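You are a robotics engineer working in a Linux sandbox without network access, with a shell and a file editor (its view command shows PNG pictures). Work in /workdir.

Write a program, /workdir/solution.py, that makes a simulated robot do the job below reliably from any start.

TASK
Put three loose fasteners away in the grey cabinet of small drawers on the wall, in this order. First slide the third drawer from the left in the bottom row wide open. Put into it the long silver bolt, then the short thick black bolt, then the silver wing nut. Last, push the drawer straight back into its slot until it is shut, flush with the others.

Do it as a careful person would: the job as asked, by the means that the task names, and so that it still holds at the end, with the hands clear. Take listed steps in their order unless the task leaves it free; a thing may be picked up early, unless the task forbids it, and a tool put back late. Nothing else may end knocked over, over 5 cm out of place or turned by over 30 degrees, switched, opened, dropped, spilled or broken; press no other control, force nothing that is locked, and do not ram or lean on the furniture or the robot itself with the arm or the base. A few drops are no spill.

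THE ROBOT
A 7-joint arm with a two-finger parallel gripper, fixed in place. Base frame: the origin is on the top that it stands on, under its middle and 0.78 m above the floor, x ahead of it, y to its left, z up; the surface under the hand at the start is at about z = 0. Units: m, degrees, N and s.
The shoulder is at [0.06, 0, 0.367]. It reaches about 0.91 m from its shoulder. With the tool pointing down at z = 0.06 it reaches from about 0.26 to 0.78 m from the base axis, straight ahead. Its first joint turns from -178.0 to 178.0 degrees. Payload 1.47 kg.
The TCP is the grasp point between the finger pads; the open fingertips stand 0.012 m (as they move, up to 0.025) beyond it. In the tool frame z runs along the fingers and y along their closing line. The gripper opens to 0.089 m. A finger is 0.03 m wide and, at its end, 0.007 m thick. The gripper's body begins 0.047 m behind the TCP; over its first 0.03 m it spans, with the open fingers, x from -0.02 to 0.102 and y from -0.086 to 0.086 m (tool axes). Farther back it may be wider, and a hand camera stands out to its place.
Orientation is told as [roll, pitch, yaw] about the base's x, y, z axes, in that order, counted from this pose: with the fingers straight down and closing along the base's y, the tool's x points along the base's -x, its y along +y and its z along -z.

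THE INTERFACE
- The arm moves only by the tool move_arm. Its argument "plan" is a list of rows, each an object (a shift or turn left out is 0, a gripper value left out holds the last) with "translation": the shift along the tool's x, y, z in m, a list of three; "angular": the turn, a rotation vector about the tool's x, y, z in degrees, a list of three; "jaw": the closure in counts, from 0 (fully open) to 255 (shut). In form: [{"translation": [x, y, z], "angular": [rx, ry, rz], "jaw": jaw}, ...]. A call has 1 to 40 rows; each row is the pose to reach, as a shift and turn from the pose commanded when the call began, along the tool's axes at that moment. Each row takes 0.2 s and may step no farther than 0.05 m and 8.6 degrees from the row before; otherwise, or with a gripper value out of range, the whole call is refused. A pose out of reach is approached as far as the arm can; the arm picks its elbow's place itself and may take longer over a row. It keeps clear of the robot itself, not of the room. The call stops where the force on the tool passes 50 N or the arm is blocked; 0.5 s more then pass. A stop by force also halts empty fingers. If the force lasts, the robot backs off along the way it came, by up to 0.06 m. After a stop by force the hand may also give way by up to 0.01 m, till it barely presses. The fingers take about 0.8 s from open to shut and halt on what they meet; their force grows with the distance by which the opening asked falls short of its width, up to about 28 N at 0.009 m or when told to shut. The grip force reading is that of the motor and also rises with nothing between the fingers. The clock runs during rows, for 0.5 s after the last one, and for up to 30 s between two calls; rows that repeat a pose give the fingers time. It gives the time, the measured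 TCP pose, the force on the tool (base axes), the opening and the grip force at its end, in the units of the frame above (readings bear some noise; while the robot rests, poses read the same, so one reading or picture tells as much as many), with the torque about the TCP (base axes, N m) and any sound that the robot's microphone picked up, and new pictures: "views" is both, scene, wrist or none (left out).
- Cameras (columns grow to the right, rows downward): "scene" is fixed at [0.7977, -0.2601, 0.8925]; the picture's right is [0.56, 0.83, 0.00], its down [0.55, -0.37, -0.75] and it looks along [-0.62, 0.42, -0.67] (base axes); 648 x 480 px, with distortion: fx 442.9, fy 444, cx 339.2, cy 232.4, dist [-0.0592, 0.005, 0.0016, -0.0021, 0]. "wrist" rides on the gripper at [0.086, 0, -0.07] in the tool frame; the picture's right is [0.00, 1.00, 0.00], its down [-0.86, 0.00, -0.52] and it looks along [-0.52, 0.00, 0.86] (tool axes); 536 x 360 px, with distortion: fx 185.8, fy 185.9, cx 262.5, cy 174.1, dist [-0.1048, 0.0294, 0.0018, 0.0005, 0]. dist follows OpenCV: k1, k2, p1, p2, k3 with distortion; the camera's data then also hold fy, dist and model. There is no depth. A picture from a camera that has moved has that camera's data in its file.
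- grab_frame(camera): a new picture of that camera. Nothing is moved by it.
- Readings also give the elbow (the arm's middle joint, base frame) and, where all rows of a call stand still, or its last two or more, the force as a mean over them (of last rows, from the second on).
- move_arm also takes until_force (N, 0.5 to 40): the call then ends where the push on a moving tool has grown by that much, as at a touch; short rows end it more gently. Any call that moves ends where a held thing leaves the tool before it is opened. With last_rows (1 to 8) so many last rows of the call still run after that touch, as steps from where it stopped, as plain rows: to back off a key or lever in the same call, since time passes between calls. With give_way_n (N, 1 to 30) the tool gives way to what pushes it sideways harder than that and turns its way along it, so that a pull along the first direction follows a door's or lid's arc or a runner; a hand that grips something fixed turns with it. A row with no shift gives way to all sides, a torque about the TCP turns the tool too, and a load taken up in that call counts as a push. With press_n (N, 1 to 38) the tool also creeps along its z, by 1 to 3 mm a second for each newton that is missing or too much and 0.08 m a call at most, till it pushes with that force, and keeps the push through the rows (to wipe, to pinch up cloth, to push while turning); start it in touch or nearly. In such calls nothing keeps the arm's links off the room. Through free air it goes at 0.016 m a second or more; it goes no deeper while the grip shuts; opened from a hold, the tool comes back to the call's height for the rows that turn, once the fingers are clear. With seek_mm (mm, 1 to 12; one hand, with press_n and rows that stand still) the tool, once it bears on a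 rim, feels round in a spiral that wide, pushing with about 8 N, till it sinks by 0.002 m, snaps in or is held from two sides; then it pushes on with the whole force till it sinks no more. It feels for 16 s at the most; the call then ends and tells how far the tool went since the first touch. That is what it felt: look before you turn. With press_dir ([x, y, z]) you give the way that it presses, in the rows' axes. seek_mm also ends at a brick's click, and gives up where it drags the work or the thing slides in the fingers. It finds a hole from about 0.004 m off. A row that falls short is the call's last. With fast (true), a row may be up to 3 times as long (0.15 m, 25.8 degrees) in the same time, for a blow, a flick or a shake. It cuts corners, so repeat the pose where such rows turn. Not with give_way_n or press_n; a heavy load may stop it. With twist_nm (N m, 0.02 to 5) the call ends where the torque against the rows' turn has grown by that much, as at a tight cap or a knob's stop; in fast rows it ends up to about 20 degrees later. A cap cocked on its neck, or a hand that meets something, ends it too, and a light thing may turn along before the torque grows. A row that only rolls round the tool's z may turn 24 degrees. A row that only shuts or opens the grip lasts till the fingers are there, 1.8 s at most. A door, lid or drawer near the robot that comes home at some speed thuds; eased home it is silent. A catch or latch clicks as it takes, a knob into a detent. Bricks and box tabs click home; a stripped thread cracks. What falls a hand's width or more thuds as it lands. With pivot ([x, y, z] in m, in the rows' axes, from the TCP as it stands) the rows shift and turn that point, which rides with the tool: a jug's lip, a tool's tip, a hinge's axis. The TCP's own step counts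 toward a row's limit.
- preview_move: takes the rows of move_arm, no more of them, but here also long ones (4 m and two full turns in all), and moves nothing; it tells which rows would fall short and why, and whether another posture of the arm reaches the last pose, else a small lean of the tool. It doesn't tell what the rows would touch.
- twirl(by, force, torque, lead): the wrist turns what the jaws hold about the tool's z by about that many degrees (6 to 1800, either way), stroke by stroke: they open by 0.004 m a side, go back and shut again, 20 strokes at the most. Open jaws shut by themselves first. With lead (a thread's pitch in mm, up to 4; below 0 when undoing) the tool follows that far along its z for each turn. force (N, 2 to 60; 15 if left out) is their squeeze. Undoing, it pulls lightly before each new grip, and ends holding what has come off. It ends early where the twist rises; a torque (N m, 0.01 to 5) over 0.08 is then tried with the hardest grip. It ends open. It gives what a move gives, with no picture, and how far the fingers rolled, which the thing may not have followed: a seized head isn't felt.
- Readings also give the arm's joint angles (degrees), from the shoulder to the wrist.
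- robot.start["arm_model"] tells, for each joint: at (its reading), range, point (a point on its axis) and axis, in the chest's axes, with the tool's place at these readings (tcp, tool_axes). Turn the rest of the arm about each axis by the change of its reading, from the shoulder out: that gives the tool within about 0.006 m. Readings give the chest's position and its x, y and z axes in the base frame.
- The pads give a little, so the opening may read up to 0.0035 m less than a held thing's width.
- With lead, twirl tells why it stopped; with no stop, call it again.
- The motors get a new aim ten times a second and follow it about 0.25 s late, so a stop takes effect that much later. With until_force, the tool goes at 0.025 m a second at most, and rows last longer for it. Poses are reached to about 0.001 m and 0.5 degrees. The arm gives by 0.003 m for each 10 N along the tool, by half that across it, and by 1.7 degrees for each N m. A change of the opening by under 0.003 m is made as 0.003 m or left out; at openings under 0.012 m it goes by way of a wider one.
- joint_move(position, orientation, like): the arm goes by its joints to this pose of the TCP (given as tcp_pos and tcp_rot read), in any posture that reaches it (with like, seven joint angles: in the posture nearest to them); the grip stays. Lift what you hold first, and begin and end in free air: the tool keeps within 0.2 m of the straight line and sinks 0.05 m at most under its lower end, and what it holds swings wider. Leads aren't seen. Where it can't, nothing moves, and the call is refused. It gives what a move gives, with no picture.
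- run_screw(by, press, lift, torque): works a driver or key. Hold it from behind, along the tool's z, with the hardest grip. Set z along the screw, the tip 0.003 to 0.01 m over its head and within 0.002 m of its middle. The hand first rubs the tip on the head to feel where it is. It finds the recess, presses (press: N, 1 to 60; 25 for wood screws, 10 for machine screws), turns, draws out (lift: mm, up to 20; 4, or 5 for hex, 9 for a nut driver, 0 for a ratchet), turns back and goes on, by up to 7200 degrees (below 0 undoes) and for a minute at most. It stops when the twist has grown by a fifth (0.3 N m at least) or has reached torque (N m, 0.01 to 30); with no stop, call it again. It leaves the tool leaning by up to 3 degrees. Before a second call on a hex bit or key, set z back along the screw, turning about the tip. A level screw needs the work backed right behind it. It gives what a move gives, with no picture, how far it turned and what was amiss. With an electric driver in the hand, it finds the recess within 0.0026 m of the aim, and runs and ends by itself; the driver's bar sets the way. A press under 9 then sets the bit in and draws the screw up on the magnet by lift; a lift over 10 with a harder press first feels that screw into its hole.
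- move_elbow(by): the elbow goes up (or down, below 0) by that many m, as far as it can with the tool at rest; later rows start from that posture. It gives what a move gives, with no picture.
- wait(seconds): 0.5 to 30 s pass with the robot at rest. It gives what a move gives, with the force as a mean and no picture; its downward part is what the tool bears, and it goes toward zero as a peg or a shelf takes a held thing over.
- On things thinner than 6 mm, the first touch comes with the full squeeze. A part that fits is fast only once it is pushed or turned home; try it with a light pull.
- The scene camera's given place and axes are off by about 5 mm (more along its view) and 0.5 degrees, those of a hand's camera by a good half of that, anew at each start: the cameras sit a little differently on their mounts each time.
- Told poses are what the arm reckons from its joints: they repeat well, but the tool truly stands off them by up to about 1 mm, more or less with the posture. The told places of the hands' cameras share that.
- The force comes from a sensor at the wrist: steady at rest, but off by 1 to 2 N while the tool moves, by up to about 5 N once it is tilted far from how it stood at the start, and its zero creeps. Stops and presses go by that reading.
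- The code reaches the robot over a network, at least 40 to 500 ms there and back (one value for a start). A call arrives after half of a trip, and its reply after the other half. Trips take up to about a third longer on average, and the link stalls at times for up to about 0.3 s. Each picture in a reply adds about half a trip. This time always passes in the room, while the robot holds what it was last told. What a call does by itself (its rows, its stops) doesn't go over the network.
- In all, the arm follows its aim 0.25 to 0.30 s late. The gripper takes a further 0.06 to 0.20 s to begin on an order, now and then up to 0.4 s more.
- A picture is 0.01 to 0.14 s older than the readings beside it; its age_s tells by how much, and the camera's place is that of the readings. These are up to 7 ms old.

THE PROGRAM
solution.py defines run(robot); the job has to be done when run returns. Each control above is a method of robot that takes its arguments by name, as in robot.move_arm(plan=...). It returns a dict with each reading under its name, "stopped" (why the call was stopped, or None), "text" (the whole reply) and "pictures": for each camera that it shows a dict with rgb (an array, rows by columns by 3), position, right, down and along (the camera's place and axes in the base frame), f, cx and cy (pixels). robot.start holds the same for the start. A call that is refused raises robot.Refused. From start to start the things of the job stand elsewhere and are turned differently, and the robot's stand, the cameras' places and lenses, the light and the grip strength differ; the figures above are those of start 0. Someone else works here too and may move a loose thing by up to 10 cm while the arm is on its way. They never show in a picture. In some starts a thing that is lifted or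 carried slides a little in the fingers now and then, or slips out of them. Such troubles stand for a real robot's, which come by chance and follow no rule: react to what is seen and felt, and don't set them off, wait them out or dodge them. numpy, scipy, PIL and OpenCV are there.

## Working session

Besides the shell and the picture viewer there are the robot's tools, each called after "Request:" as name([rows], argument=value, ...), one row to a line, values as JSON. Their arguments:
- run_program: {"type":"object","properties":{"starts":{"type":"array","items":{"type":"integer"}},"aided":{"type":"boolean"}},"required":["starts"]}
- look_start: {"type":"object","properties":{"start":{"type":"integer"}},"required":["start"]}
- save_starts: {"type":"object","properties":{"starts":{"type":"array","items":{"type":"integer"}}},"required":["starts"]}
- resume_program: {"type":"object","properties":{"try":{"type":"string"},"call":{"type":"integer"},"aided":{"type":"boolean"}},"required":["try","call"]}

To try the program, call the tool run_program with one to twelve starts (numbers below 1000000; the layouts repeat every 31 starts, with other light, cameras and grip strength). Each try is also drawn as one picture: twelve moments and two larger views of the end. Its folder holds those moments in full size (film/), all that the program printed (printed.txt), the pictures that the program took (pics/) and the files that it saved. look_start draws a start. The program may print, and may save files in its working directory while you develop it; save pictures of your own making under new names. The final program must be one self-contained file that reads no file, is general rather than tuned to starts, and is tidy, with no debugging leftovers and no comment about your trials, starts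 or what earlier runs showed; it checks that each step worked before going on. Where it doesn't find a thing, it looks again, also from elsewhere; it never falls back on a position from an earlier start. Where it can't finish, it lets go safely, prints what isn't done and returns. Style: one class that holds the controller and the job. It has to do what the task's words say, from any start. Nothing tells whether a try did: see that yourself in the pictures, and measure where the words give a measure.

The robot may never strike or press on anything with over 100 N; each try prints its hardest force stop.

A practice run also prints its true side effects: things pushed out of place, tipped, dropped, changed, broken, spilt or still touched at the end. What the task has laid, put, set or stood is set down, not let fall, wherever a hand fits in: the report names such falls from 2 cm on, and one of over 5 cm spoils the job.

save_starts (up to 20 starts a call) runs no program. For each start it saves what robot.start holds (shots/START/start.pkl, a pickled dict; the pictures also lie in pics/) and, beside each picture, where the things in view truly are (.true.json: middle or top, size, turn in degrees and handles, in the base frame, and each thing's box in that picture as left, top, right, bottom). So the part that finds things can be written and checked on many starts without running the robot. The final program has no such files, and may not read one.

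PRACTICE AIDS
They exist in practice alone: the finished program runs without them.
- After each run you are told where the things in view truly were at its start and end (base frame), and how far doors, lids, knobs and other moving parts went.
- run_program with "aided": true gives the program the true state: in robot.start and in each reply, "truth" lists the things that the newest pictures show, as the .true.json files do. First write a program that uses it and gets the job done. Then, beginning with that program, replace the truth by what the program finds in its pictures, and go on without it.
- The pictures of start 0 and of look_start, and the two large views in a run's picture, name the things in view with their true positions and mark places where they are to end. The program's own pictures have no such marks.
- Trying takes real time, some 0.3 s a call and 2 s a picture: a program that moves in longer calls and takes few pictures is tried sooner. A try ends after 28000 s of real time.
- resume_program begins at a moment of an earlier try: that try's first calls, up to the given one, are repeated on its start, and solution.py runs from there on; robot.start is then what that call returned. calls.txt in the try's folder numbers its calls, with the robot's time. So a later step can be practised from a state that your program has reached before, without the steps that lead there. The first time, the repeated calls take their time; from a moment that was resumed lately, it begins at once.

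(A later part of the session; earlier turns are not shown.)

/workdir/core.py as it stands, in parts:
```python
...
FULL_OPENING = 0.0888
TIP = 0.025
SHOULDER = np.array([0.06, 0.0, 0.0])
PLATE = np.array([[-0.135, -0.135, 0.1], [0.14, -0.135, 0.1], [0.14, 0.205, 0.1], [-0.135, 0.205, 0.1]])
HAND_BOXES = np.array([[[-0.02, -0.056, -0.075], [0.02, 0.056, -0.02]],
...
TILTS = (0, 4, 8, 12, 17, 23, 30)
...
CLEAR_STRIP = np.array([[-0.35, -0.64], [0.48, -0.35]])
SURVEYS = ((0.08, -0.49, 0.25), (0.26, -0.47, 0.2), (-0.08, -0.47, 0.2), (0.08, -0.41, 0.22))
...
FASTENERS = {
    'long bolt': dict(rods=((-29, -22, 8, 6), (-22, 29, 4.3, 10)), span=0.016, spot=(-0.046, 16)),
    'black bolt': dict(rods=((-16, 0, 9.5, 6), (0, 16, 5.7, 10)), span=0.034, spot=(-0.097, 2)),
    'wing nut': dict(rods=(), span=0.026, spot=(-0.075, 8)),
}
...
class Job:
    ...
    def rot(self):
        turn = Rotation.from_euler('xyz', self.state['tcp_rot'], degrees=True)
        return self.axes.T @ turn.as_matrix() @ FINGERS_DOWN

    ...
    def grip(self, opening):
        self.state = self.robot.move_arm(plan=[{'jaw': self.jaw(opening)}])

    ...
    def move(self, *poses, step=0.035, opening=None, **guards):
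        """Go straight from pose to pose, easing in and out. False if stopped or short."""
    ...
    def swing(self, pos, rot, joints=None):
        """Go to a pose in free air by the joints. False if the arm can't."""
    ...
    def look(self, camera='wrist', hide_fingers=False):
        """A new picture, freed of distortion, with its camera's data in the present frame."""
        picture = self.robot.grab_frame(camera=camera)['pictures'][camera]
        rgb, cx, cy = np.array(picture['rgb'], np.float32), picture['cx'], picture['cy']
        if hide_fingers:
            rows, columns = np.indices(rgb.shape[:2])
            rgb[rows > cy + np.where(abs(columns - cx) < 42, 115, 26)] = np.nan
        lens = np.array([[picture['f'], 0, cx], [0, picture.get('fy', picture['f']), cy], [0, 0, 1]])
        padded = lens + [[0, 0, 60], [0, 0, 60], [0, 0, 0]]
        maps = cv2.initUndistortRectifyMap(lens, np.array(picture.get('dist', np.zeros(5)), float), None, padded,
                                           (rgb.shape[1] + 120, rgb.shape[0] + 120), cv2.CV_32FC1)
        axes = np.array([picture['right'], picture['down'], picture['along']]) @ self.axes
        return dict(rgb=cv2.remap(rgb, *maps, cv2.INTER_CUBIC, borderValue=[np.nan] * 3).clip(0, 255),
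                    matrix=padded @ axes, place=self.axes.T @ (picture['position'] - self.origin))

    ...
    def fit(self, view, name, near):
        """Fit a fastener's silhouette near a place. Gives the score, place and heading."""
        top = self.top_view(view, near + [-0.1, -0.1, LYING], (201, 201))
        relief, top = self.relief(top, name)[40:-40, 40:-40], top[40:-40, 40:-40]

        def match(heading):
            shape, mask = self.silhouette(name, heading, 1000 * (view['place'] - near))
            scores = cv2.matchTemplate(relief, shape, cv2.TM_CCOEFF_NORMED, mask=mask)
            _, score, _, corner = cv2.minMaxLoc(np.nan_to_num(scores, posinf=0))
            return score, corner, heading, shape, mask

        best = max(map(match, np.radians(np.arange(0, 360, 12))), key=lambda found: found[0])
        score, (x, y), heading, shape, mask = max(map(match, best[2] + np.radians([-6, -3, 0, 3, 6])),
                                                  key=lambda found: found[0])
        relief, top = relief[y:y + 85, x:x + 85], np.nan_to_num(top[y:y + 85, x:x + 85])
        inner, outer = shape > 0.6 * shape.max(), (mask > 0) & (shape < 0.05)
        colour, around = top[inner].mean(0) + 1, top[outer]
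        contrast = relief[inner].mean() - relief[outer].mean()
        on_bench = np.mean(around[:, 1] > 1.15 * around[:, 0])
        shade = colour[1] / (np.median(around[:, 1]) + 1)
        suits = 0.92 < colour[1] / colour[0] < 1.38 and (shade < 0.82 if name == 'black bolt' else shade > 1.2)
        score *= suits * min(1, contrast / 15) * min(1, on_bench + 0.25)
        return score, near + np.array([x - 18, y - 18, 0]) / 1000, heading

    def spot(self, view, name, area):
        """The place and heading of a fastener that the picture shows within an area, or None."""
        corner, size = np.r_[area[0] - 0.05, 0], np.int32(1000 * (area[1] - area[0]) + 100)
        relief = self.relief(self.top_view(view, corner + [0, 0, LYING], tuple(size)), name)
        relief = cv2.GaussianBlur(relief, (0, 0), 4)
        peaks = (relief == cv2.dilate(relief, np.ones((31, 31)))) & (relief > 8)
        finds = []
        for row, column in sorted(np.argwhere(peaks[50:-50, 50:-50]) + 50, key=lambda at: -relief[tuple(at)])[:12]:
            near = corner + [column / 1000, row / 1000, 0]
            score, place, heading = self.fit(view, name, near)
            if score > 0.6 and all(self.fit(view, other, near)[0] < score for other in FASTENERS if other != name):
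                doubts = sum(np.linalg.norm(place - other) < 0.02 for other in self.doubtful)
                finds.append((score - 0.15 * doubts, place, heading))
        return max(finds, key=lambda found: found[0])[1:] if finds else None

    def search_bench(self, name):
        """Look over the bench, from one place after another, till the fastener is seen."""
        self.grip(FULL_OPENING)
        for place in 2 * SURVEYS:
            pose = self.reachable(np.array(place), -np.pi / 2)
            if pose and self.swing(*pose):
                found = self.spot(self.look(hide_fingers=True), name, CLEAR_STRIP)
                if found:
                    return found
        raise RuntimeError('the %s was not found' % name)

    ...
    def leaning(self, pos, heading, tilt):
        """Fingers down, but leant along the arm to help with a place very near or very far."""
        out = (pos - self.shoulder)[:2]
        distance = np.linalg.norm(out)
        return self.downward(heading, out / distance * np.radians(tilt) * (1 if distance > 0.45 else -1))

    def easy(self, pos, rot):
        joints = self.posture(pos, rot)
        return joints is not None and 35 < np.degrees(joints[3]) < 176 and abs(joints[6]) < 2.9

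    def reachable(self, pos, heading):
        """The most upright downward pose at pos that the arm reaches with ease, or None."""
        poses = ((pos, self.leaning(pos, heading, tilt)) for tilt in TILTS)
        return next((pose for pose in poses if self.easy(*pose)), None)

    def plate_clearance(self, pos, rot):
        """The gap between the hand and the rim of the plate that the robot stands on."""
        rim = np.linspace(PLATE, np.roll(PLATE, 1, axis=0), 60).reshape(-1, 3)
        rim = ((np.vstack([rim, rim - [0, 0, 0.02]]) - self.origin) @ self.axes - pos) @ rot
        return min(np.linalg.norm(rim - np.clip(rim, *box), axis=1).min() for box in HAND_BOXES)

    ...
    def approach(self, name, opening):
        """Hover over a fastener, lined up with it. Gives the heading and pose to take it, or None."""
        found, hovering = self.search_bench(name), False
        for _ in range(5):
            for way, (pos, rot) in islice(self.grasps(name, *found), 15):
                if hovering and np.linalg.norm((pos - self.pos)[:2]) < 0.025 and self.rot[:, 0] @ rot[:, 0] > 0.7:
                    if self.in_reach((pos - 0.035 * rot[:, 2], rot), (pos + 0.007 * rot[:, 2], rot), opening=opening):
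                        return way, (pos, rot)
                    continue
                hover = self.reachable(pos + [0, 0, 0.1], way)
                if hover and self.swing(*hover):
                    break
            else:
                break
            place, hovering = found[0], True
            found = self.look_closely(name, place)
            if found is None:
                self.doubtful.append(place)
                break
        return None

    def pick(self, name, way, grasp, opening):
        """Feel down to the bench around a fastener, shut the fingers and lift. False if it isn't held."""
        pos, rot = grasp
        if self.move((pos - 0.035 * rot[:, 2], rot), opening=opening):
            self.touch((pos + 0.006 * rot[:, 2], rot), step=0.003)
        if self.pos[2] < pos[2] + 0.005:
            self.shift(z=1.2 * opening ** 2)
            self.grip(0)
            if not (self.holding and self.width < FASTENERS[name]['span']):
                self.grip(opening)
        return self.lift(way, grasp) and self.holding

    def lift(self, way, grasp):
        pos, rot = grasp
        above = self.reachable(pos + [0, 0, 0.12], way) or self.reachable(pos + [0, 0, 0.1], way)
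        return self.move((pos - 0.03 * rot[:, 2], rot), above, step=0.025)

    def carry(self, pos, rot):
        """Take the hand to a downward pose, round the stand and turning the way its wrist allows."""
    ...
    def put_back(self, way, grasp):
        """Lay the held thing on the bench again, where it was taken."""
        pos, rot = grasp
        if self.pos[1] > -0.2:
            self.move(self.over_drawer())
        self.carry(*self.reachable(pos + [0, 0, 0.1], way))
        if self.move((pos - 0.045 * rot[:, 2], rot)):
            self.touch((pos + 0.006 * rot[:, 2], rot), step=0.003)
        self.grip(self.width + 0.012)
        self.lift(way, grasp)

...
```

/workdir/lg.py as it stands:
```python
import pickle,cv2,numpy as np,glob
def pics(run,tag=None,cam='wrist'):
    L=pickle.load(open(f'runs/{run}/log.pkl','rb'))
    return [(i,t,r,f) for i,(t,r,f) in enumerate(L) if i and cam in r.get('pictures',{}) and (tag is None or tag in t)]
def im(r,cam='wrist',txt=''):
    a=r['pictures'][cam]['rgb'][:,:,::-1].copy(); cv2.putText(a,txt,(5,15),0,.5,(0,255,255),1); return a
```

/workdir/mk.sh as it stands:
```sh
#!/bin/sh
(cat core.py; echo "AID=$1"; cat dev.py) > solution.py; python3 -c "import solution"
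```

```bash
import core,time,sys,multiprocessing as mp
from ds import NAMES
np.set_printoptions(suppress=True,linewidth=200,precision=0)
class R:
    def grab_frame(s,camera): return s.rep
def job(r,f):
    j=core.Job.__new__(core.Job); j.robot=R(); j.robot.rep=r; j.origin,j.axes=f; j.doubtful=[]; return j
def work(d):
    cv2.setNumThreads(1)
    L=pickle.load(open('runs/'+d['run']+'/log.pkl','rb')); t,r,f=L[d['i']]; j=job(r,f); v=j.look(hide_fingers=True); out=[]
    fits=[]; fit=j.fit
    def ff(*a): x=fit(*a); fits.append((a[1],)+x); return x
    j.fit=ff
    for n in core.FASTENERS:
        fits.clear(); t0=time.time(); x=j.spot(v,n,core.CLEAR_STRIP); T=d['truth'].get(n)
        if T is not None and T[0][2]>.05: T=None
        good=[a[1] for a in fits if a[0]==n and T is not None and np.linalg.norm((a[2]-T[0])[:2])<.02]
        bad=[(round(a[1],2),a[2][:2]*1e3) for a in fits if a[0]==n and not(T is not None and np.linalg.norm((a[2]-T[0])[:2])<.02)]
        ok=x is not None and T is not None and np.linalg.norm((x[0]-T[0])[:2])<.02
        out.append((d['run'],d['i'],d['tag'],n,'ok' if ok else 'none' if x is None and T is None else 'miss' if x is None else 'WRONG',max(good+[0]),max(bad+[(0,)],key=lambda b:b[0]),None if T is None else np.linalg.norm((T[0]-v['place'])[:2]),time.time()-t0))
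    return out
if __name__=='__main__':
    S,_=pickle.load(open('r2.pkl','rb'))
    with mp.Pool(2) as P: O=sum(P.map(work,S),[])
    for n in core.FASTENERS:
        o=[x for x in O if x[3]==n]
        print(n,{k:sum(x[4]==k for x in o) for k in('ok','none','miss','WRONG')},'scores',np.round(np.percentile([x[5] for x in o if x[4]=='ok'],[0,10,50]),2).tolist(),'time %.1f'%np.mean([x[-1] for x in o]))
        for x in o:
            if x[4]=='WRONG' or x[4]=='miss' and (x[2]=='survey' or x[7]<.12) or x[6][0]>.5: print('  ',x[:-1])
E
time python3 t20.py
```

```text
long bolt {'ok': 38, 'none': 29, 'miss': 0, 'WRONG': 5} scores [0.71, 0.77, 0.85] time 0.8
   ('008_start22', 94, 'close', 'long bolt', 'none', 0, (np.float64(0.54), array([ 117., -338.])), None)
   ('009_start0', 19, 'survey', 'long bolt', 'ok', np.float64(0.8999670743942261), (np.float64(0.57), array([ 195., -373.])), np.float64(0.19466681792231566))
   ('009_start0', 29, 'survey', 'long bolt', 'ok', np.float64(0.9046916365623474), (np.float64(0.59), array([ 191., -371.])), np.float64(0.2303737181190598))
   ('009_start0', 47, 'survey', 'long bolt', 'none', 0, (np.float64(0.57), array([ 195., -373.])), None)
   ('009_start0', 65, 'survey', 'long bolt', 'WRONG', 0, (np.float64(0.71), array([ 104., -337.])), None)
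   ('009_start1', 19, 'survey', 'long bolt', 'ok', np.float64(0.9277116060256958), (np.float64(0.55), array([ 194., -377.])), np.float64(0.0975051280702713))
   ('009_start1', 37, 'survey', 'long bolt', 'none', 0, (np.float64(0.59), array([ 194., -378.])), None)
   ('009_start1', 39, 'close', 'long bolt', 'none', 0, (np.float64(0.56), array([ 192., -375.])), None)
   ('009_start1', 55, 'survey', 'long bolt', 'WRONG', 0, (np.float64(0.61), array([ 107., -334.])), None)
   ('009_start20', 22, 'survey', 'long bolt', 'ok', np.float64(0.8479447960853577), (np.float64(0.57), array([ 194., -373.])), np.float64(0.12666001736933405))
   ('009_start20', 33, 'survey', 'long bolt', 'ok', np.float64(0.8772050142288208), (np.float64(0.57), array([ 194., -374.])), np.float64(0.19787786637216404))
   ('009_start20', 51, 'survey', 'long bolt', 'none', 0, (np.float64(0.54), array([ 195., -374.])), None)
   ('009_start20', 69, 'survey', 'long bolt', 'none', 0, (np.float64(0.54), array([ 194., -374.])), None)
   ('009_start24', 21, 'survey', 'long bolt', 'ok', np.float64(0.7880297899246216), (np.float64(0.51), array([ 204., -370.])), np.float64(0.2659751868126048))
   ('009_start24', 48, 'survey', 'long bolt', 'none', 0, (np.float64(0.52), array([ 203., -370.])), None)
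   ('009_start24', 66, 'survey', 'long bolt', 'none', 0, (np.float64(0.58), array([ 204., -369.])), None)
   ('009_start25', 21, 'survey', 'long bolt', 'ok', np.float64(0.8438934683799744), (np.float64(0.54), array([ 202., -371.])), np.float64(0.12514635432165017))
   ('009_start25', 39, 'survey', 'long bolt', 'WRONG', 0, (np.float64(0.69), array([ 109., -335.])), None)
   ('009_start3', 22, 'survey', 'long bolt', 'ok', np.float64(0.7951101064682007), (np.float64(0.56), array([ 195., -373.])), np.float64(0.12526072808346597))
   ('009_start3', 32, 'survey', 'long bolt', 'ok', np.float64(0.8678151369094849), (np.float64(0.6), array([ 191., -370.])), np.float64(0.09354362618586053))
   ('009_start3', 50, 'survey', 'long bolt', 'none', 0, (np.float64(0.53), array([ 194., -373.])), None)
   ('009_start3', 68, 'survey', 'long bolt', 'WRONG', 0, (np.float64(0.68), array([ 109., -336.])), None)
   ('009_start35', 22, 'survey', 'long bolt', 'ok', np.float64(0.9307215213775635), (np.float64(0.58), array([ 199., -375.])), np.float64(0.06589908952330072))
   ('009_start35', 40, 'survey', 'long bolt', 'none', 0, (np.float64(0.59), array([ 200., -375.])), None)
   ('009_start35', 58, 'survey', 'long bolt', 'WRONG', 0, (np.float64(0.62), array([ 197., -372.])), None)
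   ('009_start6', 22, 'survey', 'long bolt', 'ok', np.float64(0.8722866773605347), (np.float64(0.56), array([ 198., -369.])), np.float64(0.09921940334430568))
   ('009_start6', 32, 'survey', 'long bolt', 'ok', np.float64(0.866509199142456), (np.float64(0.55), array([ 200., -369.])), np.float64(0.1571302644305037))
   ('009_start6', 50, 'survey', 'long bolt', 'none', 0, (np.float64(0.57), array([ 197., -369.])), None)
   ('009_start6', 68, 'survey', 'long bolt', 'none', 0, (np.float64(0.55), array([ 198., -369.])), None)
black bolt {'ok': 47, 'none': 2, 'miss': 7, 'WRONG': 16} scores [0.85, 0.87, 0.92] time 1.8
   ('008_start22', 26, 'survey', 'black bolt', 'ok', np.float64(0.9104995131492615), (np.float64(0.63), array([-132., -486.])), np.float64(0.17561924723674227))
   ('008_start22', 40, 'close', 'black bolt', 'ok', np.float64(0.881257951259613), (np.float64(0.64), array([-100., -400.])), np.float64(0.0789255978754675))
   ('008_start22', 50, 'close', 'black bolt', 'ok', np.float64(0.8699706196784973), (np.float64(0.62), array([-154., -484.])), np.float64(0.06441273166075165))
   ('008_start22', 57, 'survey', 'black bolt', 'ok', np.float64(0.9183682799339294), (np.float64(0.57), array([ -95., -521.])), np.float64(0.1760092043047749))
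   ('008_start22', 77, 'close', 'black bolt', 'ok', np.float64(0.9133277535438538), (np.float32(0.64), array([ -28., -536.])), np.float64(0.08666221783453266))
   ('008_start22', 94, 'close', 'black bolt', 'WRONG', 0, (np.float64(0.73), array([ 213., -412.])), None)
   ('009_start0', 21, 'close', 'black bolt', 'miss', 0, (np.float64(0.0), array([  92., -392.])), np.float64(0.0934941709412945))
   ('009_start0', 31, 'close', 'black bolt', 'miss', 0, (np.float64(0.57), array([ -85., -387.])), np.float64(0.19675073062126094))
   ('009_start0', 47, 'survey', 'black bolt', 'ok', np.float64(0.9576714634895325), (np.float64(0.73), array([  36., -356.])), np.float64(0.21644075401827634))
   ('009_start0', 49, 'close', 'black bolt', 'ok', np.float64(0.9143794178962708), (np.float64(0.75), array([ -99., -402.])), np.float64(0.07364265068559121))
   ('009_start0', 65, 'survey', 'black bolt', 'WRONG', 0, (np.float64(0.72), array([  24., -358.])), None)
   ('009_start0', 67, 'close', 'black bolt', 'none', 0, (np.float64(0.53), array([  -9., -591.])), None)
   ('009_start1', 37, 'survey', 'black bolt', 'ok', np.float64(0.939363956451416), (np.float64(0.77), array([  43., -357.])), np.float64(0.17720544574024802))
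   ('009_start1', 39, 'close', 'black bolt', 'ok', np.float64(0.9296486377716064), (np.float64(0.82), array([  51., -367.])), np.float64(0.08527942307497165))
   ('009_start1', 55, 'survey', 'black bolt', 'WRONG', 0, (np.float64(0.77), array([  27., -363.])), None)
   ('009_start1', 57, 'close', 'black bolt', 'WRONG', 0, (np.float64(0.8), array([ 117., -418.])), None)
   ('009_start20', 35, 'close', 'black bolt', 'ok', np.float64(0.8525386119529912), (np.float64(0.58), array([  36., -402.])), np.float64(0.1825649747350242))
   ('009_start20', 51, 'survey', 'black bolt', 'ok', np.float64(0.9197484254837036), (np.float64(0.73), array([  46., -349.])), np.float64(0.036754863623743673))
   ('009_start20', 53, 'close', 'black bolt', 'ok', np.float64(0.9019500613212585), (np.float64(0.76), array([  50., -551.])), np.float64(0.08680005760366757))
   ('009_start20', 69, 'survey', 'black bolt', 'WRONG', 0, (np.float64(0.74), array([  33., -355.])), None)
   ('009_start20', 71, 'close', 'black bolt', 'WRONG', 0, (np.float64(0.7), array([ 330., -489.])), None)
   ('009_start24', 48, 'survey', 'black bolt', 'ok', np.float64(0.9315575361251831), (np.float64(0.75), array([  39., -344.])), np.float64(0.1896631224039085))
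   ('009_start24', 50, 'close', 'black bolt', 'ok', np.float64(0.9167836904525757), (np.float64(0.89), array([ -75., -394.])), np.float64(0.08609558641417112))
   ('009_start24', 66, 'survey', 'black bolt', 'WRONG', 0, (np.float64(0.74), array([  23., -342.])), None)
   ('009_start24', 68, 'close', 'black bolt', 'WRONG', 0, (np.float64(0.74), array([  89., -436.])), None)
   ('009_start25', 39, 'survey', 'black bolt', 'ok', np.float64(0.9249845147132874), (np.float64(0.76), array([  54., -350.])), np.float64(0.2062616057340774))
   ('009_start25', 41, 'close', 'black bolt', 'ok', np.float64(0.9246202111244202), (np.float64(0.88), array([-110., -393.])), np.float64(0.08711567023216893))
   ('009_start3', 32, 'survey', 'black bolt', 'ok', np.float64(0.9356072545051575), (np.float64(0.78), array([  21., -357.])), np.float64(0.16141006783964876))
   ('009_start3', 34, 'close', 'black bolt', 'WRONG', 0, (np.float64(0.68), array([  79., -534.])), np.float64(0.27753761907172153))
   ('009_start3', 50, 'survey', 'black bolt', 'ok', np.float64(0.9350066781044006), (np.float64(0.77), array([  46., -354.])), np.float64(0.16249123053260442))
   ('009_start3', 52, 'close', 'black bolt', 'ok', np.float64(0.9154242277145386), (np.float64(0.63), array([ 166., -424.])), np.float64(0.08677470829683037))
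   ('009_start3', 68, 'survey', 'black bolt', 'WRONG', 0, (np.float64(0.76), array([  30., -358.])), None)
   ('009_start3', 70, 'close', 'black bolt', 'WRONG', 0, (np.float64(0.8), array([ 301., -505.])), None)
   ('009_start35', 40, 'survey', 'black bolt', 'ok', np.float64(0.9176987409591675), (np.float64(0.79), array([  56., -351.])), np.float64(0.1966020600095533))
   ('009_start35', 42, 'close', 'black bolt', 'ok', np.float64(0.9235644936561584), (np.float64(0.74), array([ 315., -488.])), np.float64(0.08535133273710488))
   ('009_start35', 58, 'survey', 'black bolt', 'WRONG', 0, (np.float64(0.77), array([  41., -354.])), None)
   ('009_start35', 60, 'close', 'black bolt', 'WRONG', 0, (np.float64(0.79), array([ 115., -455.])), None)
   ('009_start6', 32, 'survey', 'black bolt', 'ok', np.float64(0.9121243357658386), (np.float64(0.82), array([  23., -341.])), np.float64(0.2423149190619513))
   ('009_start6', 34, 'close', 'black bolt', 'WRONG', 0, (np.float64(0.7), array([ 295., -501.])), np.float64(0.28980976519089213))
   ('009_start6', 52, 'close', 'black bolt', 'ok', np.float64(0.8589743375778198), (np.float64(0.79), array([-173., -402.])), np.float64(0.0870793316464935))
   ('009_start6', 68, 'survey', 'black bolt', 'WRONG', 0, (np.float64(0.81), array([  33., -340.])), None)
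   ('009_start6', 70, 'close', 'black bolt', 'WRONG', 0, (np.float64(0.7), array([ 261., -449.])), None)
wing nut {'ok': 52, 'none': 0, 'miss': 20, 'WRONG': 0} scores [0.68, 0.78, 0.85] time 0.9
   ('008_start18', 26, 'survey', 'wing nut', 'ok', np.float64(0.9236590266227722), (np.float64(0.68), array([-152., -605.])), np.float64(0.1298046609332654))
   ('008_start18', 29, 'close', 'wing nut', 'miss', 0, (np.float64(0.61), array([-147., -601.])), np.float64(0.2791692855598552))
   ('008_start18', 48, 'survey', 'wing nut', 'ok', np.float64(0.9313041567802429), (np.float64(0.7), array([-153., -602.])), np.float64(0.12944450548401043))
   ('008_start18', 51, 'close', 'wing nut', 'miss', 0, (np.float64(0.61), array([-148., -598.])), np.float64(0.28132282168355977))
   ('008_start22', 26, 'survey', 'wing nut', 'ok', np.float64(0.8431584239006042), (np.float64(0.6), array([-144., -490.])), np.float64(0.17549108239451935))
   ('008_start22', 29, 'close', 'wing nut', 'miss', 0, (np.float64(0.54), array([-131., -508.])), np.float64(0.3324196143430769))
   ('008_start22', 37, 'survey', 'wing nut', 'ok', np.float64(0.810697078704834), (np.float64(0.63), array([ -70., -486.])), np.float64(0.17477657165650082))
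   ('008_start22', 40, 'close', 'wing nut', 'miss', 0, (np.float64(0.54), array([ -71., -487.])), np.float64(0.26212258582579256))
   ('008_start22', 47, 'survey', 'wing nut', 'ok', np.float64(0.8261838555335999), (np.float64(0.62), array([ -96., -518.])), np.float64(0.1750020857018568))
   ('008_start22', 50, 'close', 'wing nut', 'miss', 0, (np.float64(0.57), array([ -98., -519.])), np.float64(0.27658777991805783))
   ('008_start22', 57, 'survey', 'wing nut', 'ok', np.float64(0.7923874258995056), (np.float64(0.6), array([ -99., -531.])), np.float64(0.17477253788853675))
   ('008_start22', 60, 'close', 'wing nut', 'miss', 0, (np.float64(0.56), array([-137., -516.])), np.float64(0.2764244924025365))
   ('009_start0', 19, 'survey', 'wing nut', 'ok', np.float64(0.873999834060669), (np.float64(0.63), array([  75., -420.])), np.float64(0.009621330469326943))
   ('009_start0', 29, 'survey', 'wing nut', 'ok', np.float64(0.8980951309204102), (np.float64(0.62), array([ -13., -399.])), np.float64(0.009625487000666497))
   ('009_start0', 31, 'close', 'wing nut', 'miss', np.float64(0.4450071538721422), (np.float64(0.64), array([  15., -386.])), np.float64(0.24080251244536469))
   ('009_start0', 65, 'survey', 'wing nut', 'ok', np.float64(0.9096667766571045), (np.float64(0.59), array([ 104., -354.])), np.float64(0.009929753269845094))
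   ('009_start1', 19, 'survey', 'wing nut', 'ok', np.float32(0.86314666), (np.float64(0.66), array([  -6., -567.])), np.float64(0.1815886835681123))
   ('009_start1', 21, 'close', 'wing nut', 'miss', 0, (np.float64(0.56), array([ -10., -568.])), np.float64(0.3154014584620687))
   ('009_start1', 37, 'survey', 'wing nut', 'ok', np.float64(0.9015575051307678), (np.float64(0.51), array([ 200., -380.])), np.float64(0.17966738713522826))
   ('009_start20', 22, 'survey', 'wing nut', 'ok', np.float64(0.8026915788650513), (np.float64(0.59), array([  29., -495.])), np.float64(0.30841977887288613))
   ('009_start20', 24, 'close', 'wing nut', 'miss', 0, (np.float64(0.54), array([  32., -496.])), np.float64(0.2691533763488766))
   ('009_start20', 33, 'survey', 'wing nut', 'ok', np.float64(0.7806475758552551), (np.float64(0.61), array([  58., -413.])), np.float64(0.30926404576025324))
   ('009_start20', 51, 'survey', 'wing nut', 'ok', np.float64(0.794392466545105), (np.float64(0.63), array([ 102., -357.])), np.float64(0.3077864844336086))
   ('009_start24', 21, 'survey', 'wing nut', 'ok', np.float64(0.8872857093811035), (np.float64(0.67), array([-169., -503.])), np.float64(0.08655634003352963))
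   ('009_start24', 23, 'close', 'wing nut', 'miss', 0, (np.float64(0.56), array([-169., -498.])), np.float64(0.16078706415629337))
   ('009_start24', 30, 'survey', 'wing nut', 'ok', np.float64(0.8712164759635925), (np.float64(0.65), array([-185., -497.])), np.float64(0.08646878049330872))
   ('009_start24', 32, 'close', 'wing nut', 'miss', 0, (np.float64(0.57), array([-177., -497.])), np.float64(0.1662690891296395))
   ('009_start24', 48, 'survey', 'wing nut', 'ok', np.float64(0.8653092384338379), (np.float64(0.68), array([ 105., -353.])), np.float64(0.0860075578074392))
   ('009_start25', 21, 'survey', 'wing nut', 'ok', np.float64(0.8538920283317566), (np.float64(0.62), array([  33., -498.])), np.float64(0.1483604057691944))
   ('009_start25', 23, 'close', 'wing nut', 'miss', 0, (np.float64(0.55), array([  39., -505.])), np.float64(0.30835917369197885))
   ('009_start25', 39, 'survey', 'wing nut', 'ok', np.float64(0.835326611995697), (np.float64(0.61), array([ 109., -351.])), np.float64(0.1480562393146604))
   ('009_start3', 22, 'survey', 'wing nut', 'ok', np.float64(0.7848173975944519), (np.float64(0.61), array([ -28., -590.])), np.float64(0.31640867560798647))
   ('009_start3', 24, 'close', 'wing nut', 'miss', 0, (np.float64(0.61), array([ -34., -595.])), np.float64(0.3340041317109716))
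   ('009_start3', 32, 'survey', 'wing nut', 'ok', np.float64(0.7758392691612244), (np.float64(0.61), array([  36., -520.])), np.float64(0.31600697777106135))
   ('009_start3', 34, 'close', 'wing nut', 'miss', 0, (np.float64(0.56), array([  40., -523.])), np.float64(0.436336487128913))
   ('009_start3', 68, 'survey', 'wing nut', 'ok', np.float64(0.8314956426620483), (np.float64(0.53), array([ 108., -353.])), np.float64(0.3160953811747334))
   ('009_start35', 22, 'survey', 'wing nut', 'ok', np.float64(0.9037141799926758), (np.float64(0.65), array([  35., -568.])), np.float64(0.207854011267524))
   ('009_start35', 24, 'close', 'wing nut', 'ok', np.float64(0.7440347802487074), (np.float64(0.56), array([  28., -572.])), np.float64(0.29783411490291034))
   ('009_start6', 22, 'survey', 'wing nut', 'ok', np.float64(0.872761070728302), (np.float64(0.62), array([ 159., -580.])), np.float64(0.15936087976664798))
   ('009_start6', 24, 'close', 'wing nut', 'ok', np.float64(0.764283582372335), (np.float64(0.55), array([ 166., -585.])), np.float64(0.14648976073432576))
   ('009_start6', 32, 'survey', 'wing nut', 'ok', np.float64(0.8979128003120422), (np.float64(0.62), array([ 214., -561.])), np.float64(0.16012220333233))
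   ('009_start6', 34, 'close', 'wing nut', 'ok', np.float64(0.8913735747337341), (np.float64(0.54), array([ 222., -565.])), np.float64(0.09334077351297242))
   ('009_start6', 50, 'survey', 'wing nut', 'ok', np.float64(0.8853853344917297), (np.float64(0.75), array([ 106., -351.])), np.float64(0.15870381217853594))
real	2m12.684s
user	4m15.075s
sys	0m0.486s
```

```bash
cd /workdir && cat > ed.py <<'E'
class F:
    def __init__(s,p): s.p=p; s.s=open(p).read()
    def rep(s,a,b):
        assert s.s.count(a)==1,(s.s.count(a),a); s.s=s.s.replace(a,b)
    def between(s,a,b,new):
        i=s.s.index(a); j=s.s.index(b,i); s.s=s.s[:i]+new+s.s[j:]
    def save(s): open(s.p,'w').write(s.s)
E
python3 - <<'E'
from ed import F
f=F('core.py')
f.rep('''            rows, columns = np.indices(rgb.shape[:2])
            rgb[rows > cy + np.where(abs(columns - cx) < 42, 115, 26)] = np.nan
''','''            rgb[int(cy) + FINGER_ROWS:] = np.nan
''')
f.rep('TIP = 0.025\n','TIP = 0.025\nFINGER_ROWS = 26\n')
f.rep('''        on_bench = np.mean(around[:, 1] > 1.15 * around[:, 0])
''','''        past_edge = near[1] + (y - 60 + np.nonzero(outer)[0]) / 1000 < CLEAR_STRIP[0, 1] + 0.03
        on_bench = np.mean((around[:, 1] > 1.15 * around[:, 0]) | past_edge)
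''')
f.rep("min(1, on_bench + 0.25)","min(1, 2 * on_bench - 0.8)")
f.save()
f=F('t20.py')
f.rep("class R:","core.FINGER_ROWS=14\nclass R:")
f.between("        for x in o:\n            if","XXXX","") if False else None
f.s=f.s[:f.s.index("        for x in o:\n")]+'''        for x in [x for x in o if x[4]=='WRONG' or x[4]=='miss' and (x[2]=='survey' or x[7]<.12)][:6]: print('  ',x[0],x[1],x[2],x[4],'%.2f'%x[5],x[6][0],x[6][-1],x[7])
        print('  false:',[(float(x[6][0]),x[6][1].round().tolist()) for x in sorted(o,key=lambda x:-x[6][0])[:4] if x[6][0]])
'''
f.save()
E
python3 t20.py
```

```text
long bolt {'ok': 32, 'none': 34, 'miss': 6, 'WRONG': 0} scores [0.63, 0.72, 0.81] time 0.6
   009_start0 19 survey miss 0.56 0.27 [  54. -585.] 0.19466681792231566
   009_start0 29 survey miss 0.04 0.31 [  67. -597.] 0.2303737181190598
   009_start20 24 close miss 0.50 0 0 0.09430556717394789
   009_start20 35 close miss 0.56 0 0 0.09460005285410793
   009_start25 23 close miss 0.58 0 0 0.0944530571236315
   009_start3 34 close miss 0.57 0.22 [-154. -524.] 0.08985059821726282
  false: [(0.5, [228.0, -501.0]), (0.47999998927116394, [228.0, -501.0]), (0.44999998807907104, [383.0, -461.0]), (0.44999998807907104, [382.0, -461.0])]
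black bolt {'ok': 44, 'none': 15, 'miss': 12, 'WRONG': 1} scores [0.64, 0.86, 0.92] time 1.6
   009_start0 21 close miss 0.00 0.0 [  29. -409.] 0.0934941709412945
   009_start0 49 close miss 0.55 -0.0 [-224. -564.] 0.07364265068559121
   009_start6 68 survey WRONG 0.00 0.69 [ -43. -623.] None
  false: [(0.7, [-42.0, -623.0]), (0.7, [-45.0, -623.0]), (0.69, [-43.0, -623.0]), (0.66, [-42.0, -624.0])]
wing nut {'ok': 50, 'none': 0, 'miss': 22, 'WRONG': 0} scores [0.68, 0.78, 0.86] time 0.7
  false: [(0.7, [-153.0, -602.0]), (0.68, [-152.0, -605.0]), (0.67, [-169.0, -503.0]), (0.65, [-185.0, -497.0])]
```

```bash
cd /workdir && python3 - <<'E'
from ed import F
f=F('core.py')
f.between('    def reachable(self','    def plate_clearance','''    def above(self, pos, heading, distance=0.1):
        """The most upright pose that points at pos from a distance and is reached with ease, or None."""
        turns = (self.leaning(pos, heading, tilt) for tilt in TILTS)
        poses = ((pos - distance * rot[:, 2], rot) for rot in turns)
        return next((pose for pose in poses if self.easy(*pose)), None)

''')
f.between('        for place in 2 * SURVEYS','        raise RuntimeError(\'the %s was not found','''        for _ in range(2):
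            for x, y, height in SURVEYS:
                pose = self.above(np.array([x, y, 0]), -np.pi / 2, height)
                if pose and self.swing(*pose):
                    found = self.spot(self.look(hide_fingers=True), name, CLEAR_STRIP)
                    if found:
                        return found
            self.doubtful = []
''')
f.between('            if score > 0.6 and all','        return max(finds','''            weight = score - 0.1 * sum(np.linalg.norm(place - other) < 0.02 for other in self.doubtful)
            if weight > 0.6 and all(self.fit(view, other, near)[0] < score for other in FASTENERS if other != name):
                finds.append((weight, place, heading))
''')
f.rep('''np.linalg.norm((pos - self.pos)[:2]) < 0.025 and self.rot[:, 0] @ rot[:, 0] > 0.7:''','''np.hypot(*(pos - self.pos) @ self.rot[:, :2]) < 0.025 and self.rot[:, 0] @ rot[:, 0] > 0.7:''')
f.rep('hover = self.reachable(pos + [0, 0, 0.1], way)','hover = self.above(pos, way)')
f.rep('''        above = self.reachable(pos + [0, 0, 0.12], way) or self.reachable(pos + [0, 0, 0.1], way)
        return self.move((pos - 0.03 * rot[:, 2], rot), above, step=0.025)''','''        clear = pos - 0.04 * rot[:, 2], rot
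        return self.move(clear, self.above(pos, way, 0.12) or clear, step=0.025)''')
f.rep('self.carry(*self.reachable(pos + [0, 0, 0.1], way))','self.carry(*self.above(pos, way) or (pos - 0.1 * rot[:, 2], rot))')
f.rep('''                self.grip(opening)
        return self.lift''','''                self.grip(opening)
        if not self.holding:
            self.doubtful.append(pos * [1, 1, 0])
        return self.lift''')
f.save()
E
./mk.sh False; cat > rep.py <<'E'
import sys,glob,re
for run in sorted(glob.glob('runs/%s_*'%sys.argv[1])):
    try: L=open(run+'/dev.txt').read().split('\n')
    except Exception: print(run,'no log'); continue
    g=[l.split()[1] for l in L if 'GRID' in l]; fr=[l.strip()[10:] for l in L if 'FRAME' in l]
    print('==',run[5:],'grid',' '.join(g),'frame',fr[-1:] ,'calls',len([l for l in L if re.match(r'\s*\d+ ',l)]))
    for l in L:
        if 'SPOT' in l: print('  ',re.sub(r"np\.float\d+\(|array\(|[()',]|err ",'',l.strip()[5:])[:150])
        elif 'REACH' in l and ('False' in l or 'tilt 0' not in l): print(l[:80])
        elif 'GAIN' in l and l.split()[1]!='0': print('     ',l.split()[0],l.split()[1])
        elif 'REFUSED' in l or 'left the tool' in l or 'out of reach' in l or 'put_back' in l: print(l[:200])
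    print([l for l in L if 'GAIN' in l][-1:])
E
```

```text
(no output)
```

Request:
run_program(starts=[25,18,30,21], aided=true)

```text
start 25: the program ran to its end; ended at 286 s after 150 calls; force stops 0; side effects: none; picture: runs/011_start25/film.png
truly, at the start (base frame, m): bottom third small parts cabinet drawer middle [0.615, 0.165, 0.249], slid to 0.0 (shut 0.0, open 0.125); bolt middle [0.218, -0.246, 0.009], turned 140.0 degrees; bottom third small parts cabinet drawer inside top [0.616, 0.166, 0.232], turned -45.0 degrees; black bolt middle [0.172, -0.163, 0.008], turned -144.0 degrees; wing nut middle [0.324, -0.437, 0.01], turned -46.0 degrees
truly, at the end (base frame, m): bottom third small parts cabinet drawer middle [0.527, 0.077, 0.249], slid to 0.124 (shut 0.0, open 0.125); bolt middle [0.546, 0.09, 0.24], turned -143.0 degrees; black bolt middle [0.172, -0.163, 0.008], turned -144.0 degrees; wing nut middle [0.324, -0.437, 0.01], turned -46.0 degrees; digital scale tare button middle [0.31, -0.085, 0.019], slid to -0.0 (shut 0.0, open 0.002); steel gear middle [0.385, -0.131, 0.009], turned -45.0 degrees; digital scale middle [0.332, 0.014, 0.009], turned -45.0 degrees; brass pulley middle [0.435, -0.081, 0.011], turned -45.0 degrees; job card middle [0.453, -0.233, 0.001], turned -51.0 degrees; aluminium blank middle [0.226, 0.12, 0.006], turned -31.0 degrees; hand file middle [0.108, 0.158, 0.011], turned 139.0 degrees; inspection stamp middle [0.502, -0.12, 0.031], turned -22.0 degrees; aluminium blank middle [0.28, 0.144, 0.006], turned -72.0 degrees; ink pad middle [0.573, -0.184, 0.008], turned -45.0 degrees; table clamp screw middle [0.146, 0.217, 0.036], turned to 0.0 degrees (shut 0.0, open 360.0); brass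 blank middle [0.299, 0.203, 0.006], turned -7.0 degrees
truly, parts that move: bottom third small parts cabinet drawer slides from 0 (shut) to 125 (open) mm: 0 at the start, 0 to 124.8 on the way, 124 at the end; top second small parts cabinet drawer slides from 0 (shut) to 125 (open) mm: 0 at the start, 0 to 0 on the way, 0 at the end; top third small parts cabinet drawer slides from 0 (shut) to 125 (open) mm: 0 at the start, 0 to 0 on the way, 0 at the end; top left small parts cabinet drawer slides from 0 (shut) to 125 (open) mm: 0 at the start, 0 to 0 on the way, 0 at the end; top right small parts cabinet drawer slides from 0 (shut) to 125 (open) mm: 0 at the start, 0 to 0 on the way, 0 at the end; second second small parts cabinet drawer slides from 0 (shut) to 125 (open) mm: 0 at the start, 0 to 0 on the way, 0 at the end; second third small parts cabinet drawer slides from 0 (shut) to 125 (open) mm: 0 at the start, 0 to 0 on the way, 0 at the end; second left small parts cabinet drawer slides from 0 (shut) to 125 (open) mm: 0 at the start, 0 to 0 on the way, 0 at the end
Not done: the black bolt could not be put away

start 18: the program ran to its end; ended at 195 s after 86 calls; force stops 0; side effects: none; picture: runs/011_start18/film.png
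truly, at the start (base frame, m): bottom third small parts cabinet drawer middle [0.615, 0.165, 0.249], slid to 0.0 (shut 0.0, open 0.125); bolt middle [0.021, -0.197, 0.009], turned 148.0 degrees; black bolt middle [0.266, -0.418, 0.008], turned 8.0 degrees; wing nut middle [0.328, -0.418, 0.01], turned 118.0 degrees; top left small parts cabinet drawer middle [0.477, 0.302, 0.468], slid to 0.0 (shut 0.0, open 0.125); drill lever middle [0.199, 0.205, 0.263], turned to -0.0 degrees (shut 0.0, open 72.0); top second small parts cabinet drawer middle [0.546, 0.233, 0.468], slid to 0.0 (shut 0.0, open 0.125); second left small parts cabinet drawer middle [0.477, 0.302, 0.395], slid to 0.0 (shut 0.0, open 0.125); second second small parts cabinet drawer middle [0.546, 0.233, 0.395], slid to 0.0 (shut 0.0, open 0.125); third left small parts cabinet drawer middle [0.477, 0.302, 0.322], slid to 0.0 (shut 0.0, open 0.125); top third small parts cabinet drawer middle [0.615, 0.165, 0.468], slid to 0.0 (shut 0.0, open 0.125); third second small parts cabinet drawer middle [0.546, 0.233, 0.322], slid to 0.0 (shut 0.0, open 0.125); second third small parts cabinet drawer middle [0.615, 0.165, 0.395], slid to 0.0 (shut 0.0, open 0.125); drill switch middle [0.169, 0.24, 0.192], turned to 0.0 degrees (shut 0.0, open 24.0); bottom left small parts cabinet drawer middle [0.477, 0.302, 0.249], slid to 0.0 (shut 0.0, open 0.125); third third small parts cabinet drawer middle [0.615, 0.165, 0.322], slid to 0.0 (shut 0.0, open 0.125)
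truly, at the end (base frame, m): bottom third small parts cabinet drawer middle [0.615, 0.165, 0.249], slid to 0.0 (shut 0.0, open 0.125); black bolt middle [0.592, 0.142, 0.24], turned 45.0 degrees; second third small parts cabinet drawer middle [0.615, 0.165, 0.395], slid to 0.0 (shut 0.0, open 0.125); third third small parts cabinet drawer middle [0.615, 0.165, 0.322], slid to 0.0 (shut 0.0, open 0.125); bath lid middle [0.638, -0.012, 0.196], turned -45.0 degrees; second second small parts cabinet drawer middle [0.546, 0.233, 0.395], slid to 0.0 (shut 0.0, open 0.125); third second small parts cabinet drawer middle [0.546, 0.233, 0.322], slid to 0.0 (shut 0.0, open 0.125); second right small parts cabinet drawer middle [0.683, 0.096, 0.395], slid to 0.0 (shut 0.0, open 0.125); third right small parts cabinet drawer middle [0.683, 0.096, 0.322], slid to 0.0 (shut 0.0, open 0.125); top third small parts cabinet drawer middle [0.615, 0.165, 0.468], slid to 0.0 (shut 0.0, open 0.125); top second small parts cabinet drawer middle [0.546, 0.233, 0.468], slid to 0.0 (shut 0.0, open 0.125); top right small parts cabinet drawer middle [0.683, 0.096, 0.468], slid to 0.0 (shut 0.0, open 0.125); bottom second small parts cabinet drawer middle [0.546, 0.233, 0.249], slid to 0.0 (shut 0.0, open 0.125); bottom right small parts cabinet drawer middle [0.683, 0.096, 0.249], slid to 0.0 (shut 0.0, open 0.125); second left small parts cabinet drawer middle [0.477, 0.302, 0.395], slid to 0.0 (shut 0.0, open 0.125); third left small parts cabinet drawer middle [0.477, 0.302, 0.322], slid to 0.0 (shut 0.0, open 0.125)
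truly, parts that move: bottom third small parts cabinet drawer slides from 0 (shut) to 125 (open) mm: 0 at the start, 0 to 124.8 on the way, 0 at the end; top left small parts cabinet drawer slides from 0 (shut) to 125 (open) mm: 0 at the start, 0 to 0 on the way, 0 at the end; drill lever turns from 0 (shut) to 72 (open) degrees: -0 at the start, -0 to -0 on the way, -0 at the end; top second small parts cabinet drawer slides from 0 (shut) to 125 (open) mm: 0 at the start, 0 to 0 on the way, 0 at the end; second left small parts cabinet drawer slides from 0 (shut) to 125 (open) mm: 0 at the start, 0 to 0 on the way, 0 at the end; second second small parts cabinet drawer slides from 0 (shut) to 125 (open) mm: 0 at the start, 0 to 0 on the way, 0 at the end; third left small parts cabinet drawer slides from 0 (shut) to 125 (open) mm: 0 at the start, 0 to 0 on the way, 0 at the end; top third small parts cabinet drawer slides from 0 (shut) to 125 (open) mm: 0 at the start, 0 to 0 on the way, 0 at the end

start 30: the program ran to its end; ended at 217 s after 98 calls; force stops 0; side effects: none; picture: runs/011_start30/film.png
truly, at the start (base frame, m): bottom third small parts cabinet drawer middle [0.468, 0.551, 0.249], slid to 0.0 (shut 0.0, open 0.125); bolt middle [0.288, -0.058, 0.009], turned 111.0 degrees; black bolt middle [0.801, -0.042, 0.008], turned 5.0 degrees; wing nut middle [0.65, -0.044, 0.01], turned 117.0 degrees
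truly, at the end (base frame, m): bottom third small parts cabinet drawer middle [0.468, 0.551, 0.249], slid to 0.0 (shut 0.0, open 0.125); bottom third small parts cabinet drawer inside top [0.468, 0.552, 0.232], turned 0.0 degrees; black bolt middle [0.469, 0.529, 0.24], turned -94.0 degrees; second third small parts cabinet drawer middle [0.468, 0.551, 0.395], slid to 0.0 (shut 0.0, open 0.125); third third small parts cabinet drawer middle [0.468, 0.551, 0.322], slid to 0.0 (shut 0.0, open 0.125); bath lid middle [0.61, 0.442, 0.196], turned 0.0 degrees; second second small parts cabinet drawer middle [0.371, 0.551, 0.395], slid to 0.0 (shut 0.0, open 0.125); second right small parts cabinet drawer middle [0.566, 0.551, 0.395], slid to 0.0 (shut 0.0, open 0.125); third second small parts cabinet drawer middle [0.371, 0.551, 0.322], slid to 0.0 (shut 0.0, open 0.125); third right small parts cabinet drawer middle [0.566, 0.551, 0.322], slid to 0.0 (shut 0.0, open 0.125); top third small parts cabinet drawer middle [0.468, 0.551, 0.468], slid to 0.0 (shut 0.0, open 0.125); top second small parts cabinet drawer middle [0.371, 0.551, 0.468], slid to 0.0 (shut 0.0, open 0.125); top right small parts cabinet drawer middle [0.566, 0.551, 0.468], slid to 0.0 (shut 0.0, open 0.125); bottom second small parts cabinet drawer middle [0.371, 0.551, 0.249], slid to 0.0 (shut 0.0, open 0.125); bottom right small parts cabinet drawer middle [0.566, 0.551, 0.249], slid to 0.0 (shut 0.0, open 0.125); second left small parts cabinet drawer middle [0.274, 0.551, 0.395], slid to 0.0 (shut 0.0, open 0.125)
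truly, parts that move: bottom third small parts cabinet drawer slides from 0 (shut) to 125 (open) mm: 0 at the start, 0 to 124.8 on the way, 0 at the end; top second small parts cabinet drawer slides from 0 (shut) to 125 (open) mm: 0 at the start, 0 to 0 on the way, 0 at the end; top left small parts cabinet drawer slides from 0 (shut) to 125 (open) mm: 0 at the start, 0 to 0 on the way, 0 at the end; top third small parts cabinet drawer slides from 0 (shut) to 125 (open) mm: 0 at the start, 0 to 0 on the way, 0 at the end; second second small parts cabinet drawer slides from 0 (shut) to 125 (open) mm: 0 at the start, 0 to 0 on the way, 0 at the end; second left small parts cabinet drawer slides from 0 (shut) to 125 (open) mm: 0 at the start, 0 to 0 on the way, 0 at the end; second third small parts cabinet drawer slides from 0 (shut) to 125 (open) mm: 0 at the start, 0 to 0 on the way, 0 at the end; top right small parts cabinet drawer slides from 0 (shut) to 125 (open) mm: 0 at the start, 0 to 0 on the way, 0 at the end

start 21: the program ran to its end; ended at 191 s after 89 calls; force stops 0; side effects: none; picture: runs/011_start21/film.png
truly, at the start (base frame, m): bottom third small parts cabinet drawer middle [0.721, 0.129, 0.249], slid to 0.0 (shut 0.0, open 0.125); bolt middle [0.487, -0.322, 0.009], turned 146.0 degrees; black bolt middle [0.516, -0.504, 0.008], turned -89.0 degrees; wing nut middle [0.585, -0.442, 0.01], turned 1.0 degrees
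truly, at the end (base frame, m): bottom third small parts cabinet drawer middle [0.721, 0.129, 0.249], slid to 0.0 (shut 0.0, open 0.125); bottom third small parts cabinet drawer inside top [0.722, 0.13, 0.232], turned -45.0 degrees; black bolt middle [0.694, 0.105, 0.24], turned -136.0 degrees; wing nut middle [0.728, 0.1, 0.237], turned 24.0 degrees; second third small parts cabinet drawer middle [0.721, 0.129, 0.395], slid to 0.0 (shut 0.0, open 0.125); third third small parts cabinet drawer middle [0.721, 0.129, 0.322], slid to 0.0 (shut 0.0, open 0.125); bath lid middle [0.744, -0.048, 0.196], turned -45.0 degrees; second second small parts cabinet drawer middle [0.652, 0.198, 0.395], slid to 0.0 (shut 0.0, open 0.125); third second small parts cabinet drawer middle [0.652, 0.198, 0.322], slid to 0.0 (shut 0.0, open 0.125); second right small parts cabinet drawer middle [0.789, 0.061, 0.395], slid to 0.0 (shut 0.0, open 0.125); third right small parts cabinet drawer middle [0.789, 0.061, 0.322], slid to 0.0 (shut 0.0, open 0.125); top third small parts cabinet drawer middle [0.721, 0.129, 0.468], slid to 0.0 (shut 0.0, open 0.125); top second small parts cabinet drawer middle [0.652, 0.198, 0.468], slid to 0.0 (shut 0.0, open 0.125); top right small parts cabinet drawer middle [0.789, 0.061, 0.468], slid to 0.0 (shut 0.0, open 0.125); bottom second small parts cabinet drawer middle [0.652, 0.198, 0.249], slid to 0.0 (shut 0.0, open 0.125); bottom right small parts cabinet drawer middle [0.789, 0.061, 0.249], slid to 0.0 (shut 0.0, open 0.125)
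truly, parts that move: bottom third small parts cabinet drawer slides from 0 (shut) to 125 (open) mm: 0 at the start, 0 to 124.8 on the way, 0 at the end; top second small parts cabinet drawer slides from 0 (shut) to 125 (open) mm: 0 at the start, 0 to 0 on the way, 0 at the end; top left small parts cabinet drawer slides from 0 (shut) to 125 (open) mm: 0 at the start, 0 to 0 on the way, 0 at the end; top third small parts cabinet drawer slides from 0 (shut) to 125 (open) mm: 0 at the start, 0 to 0 on the way, 0 at the end; second second small parts cabinet drawer slides from 0 (shut) to 125 (open) mm: 0 at the start, 0 to 0 on the way, 0 at the end; second left small parts cabinet drawer slides from 0 (shut) to 125 (open) mm: 0 at the start, 0 to 0 on the way, 0 at the end; second third small parts cabinet drawer slides from 0 (shut) to 125 (open) mm: 0 at the start, 0 to 0 on the way, 0 at the end; top right small parts cabinet drawer slides from 0 (shut) to 125 (open) mm: 0 at the start, 0 to 0 on the way, 0 at the end
solution.py:681: RuntimeWarning: invalid value encountered in arccos
  r = super().in_reach(*a, **k); say('    REACH', r, 'tilt %.0f' % np.degrees(np.arccos(-a[0][1][2, 2])), 'clear %.3f' % s.plate_clearance(*a[1])); return r
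```

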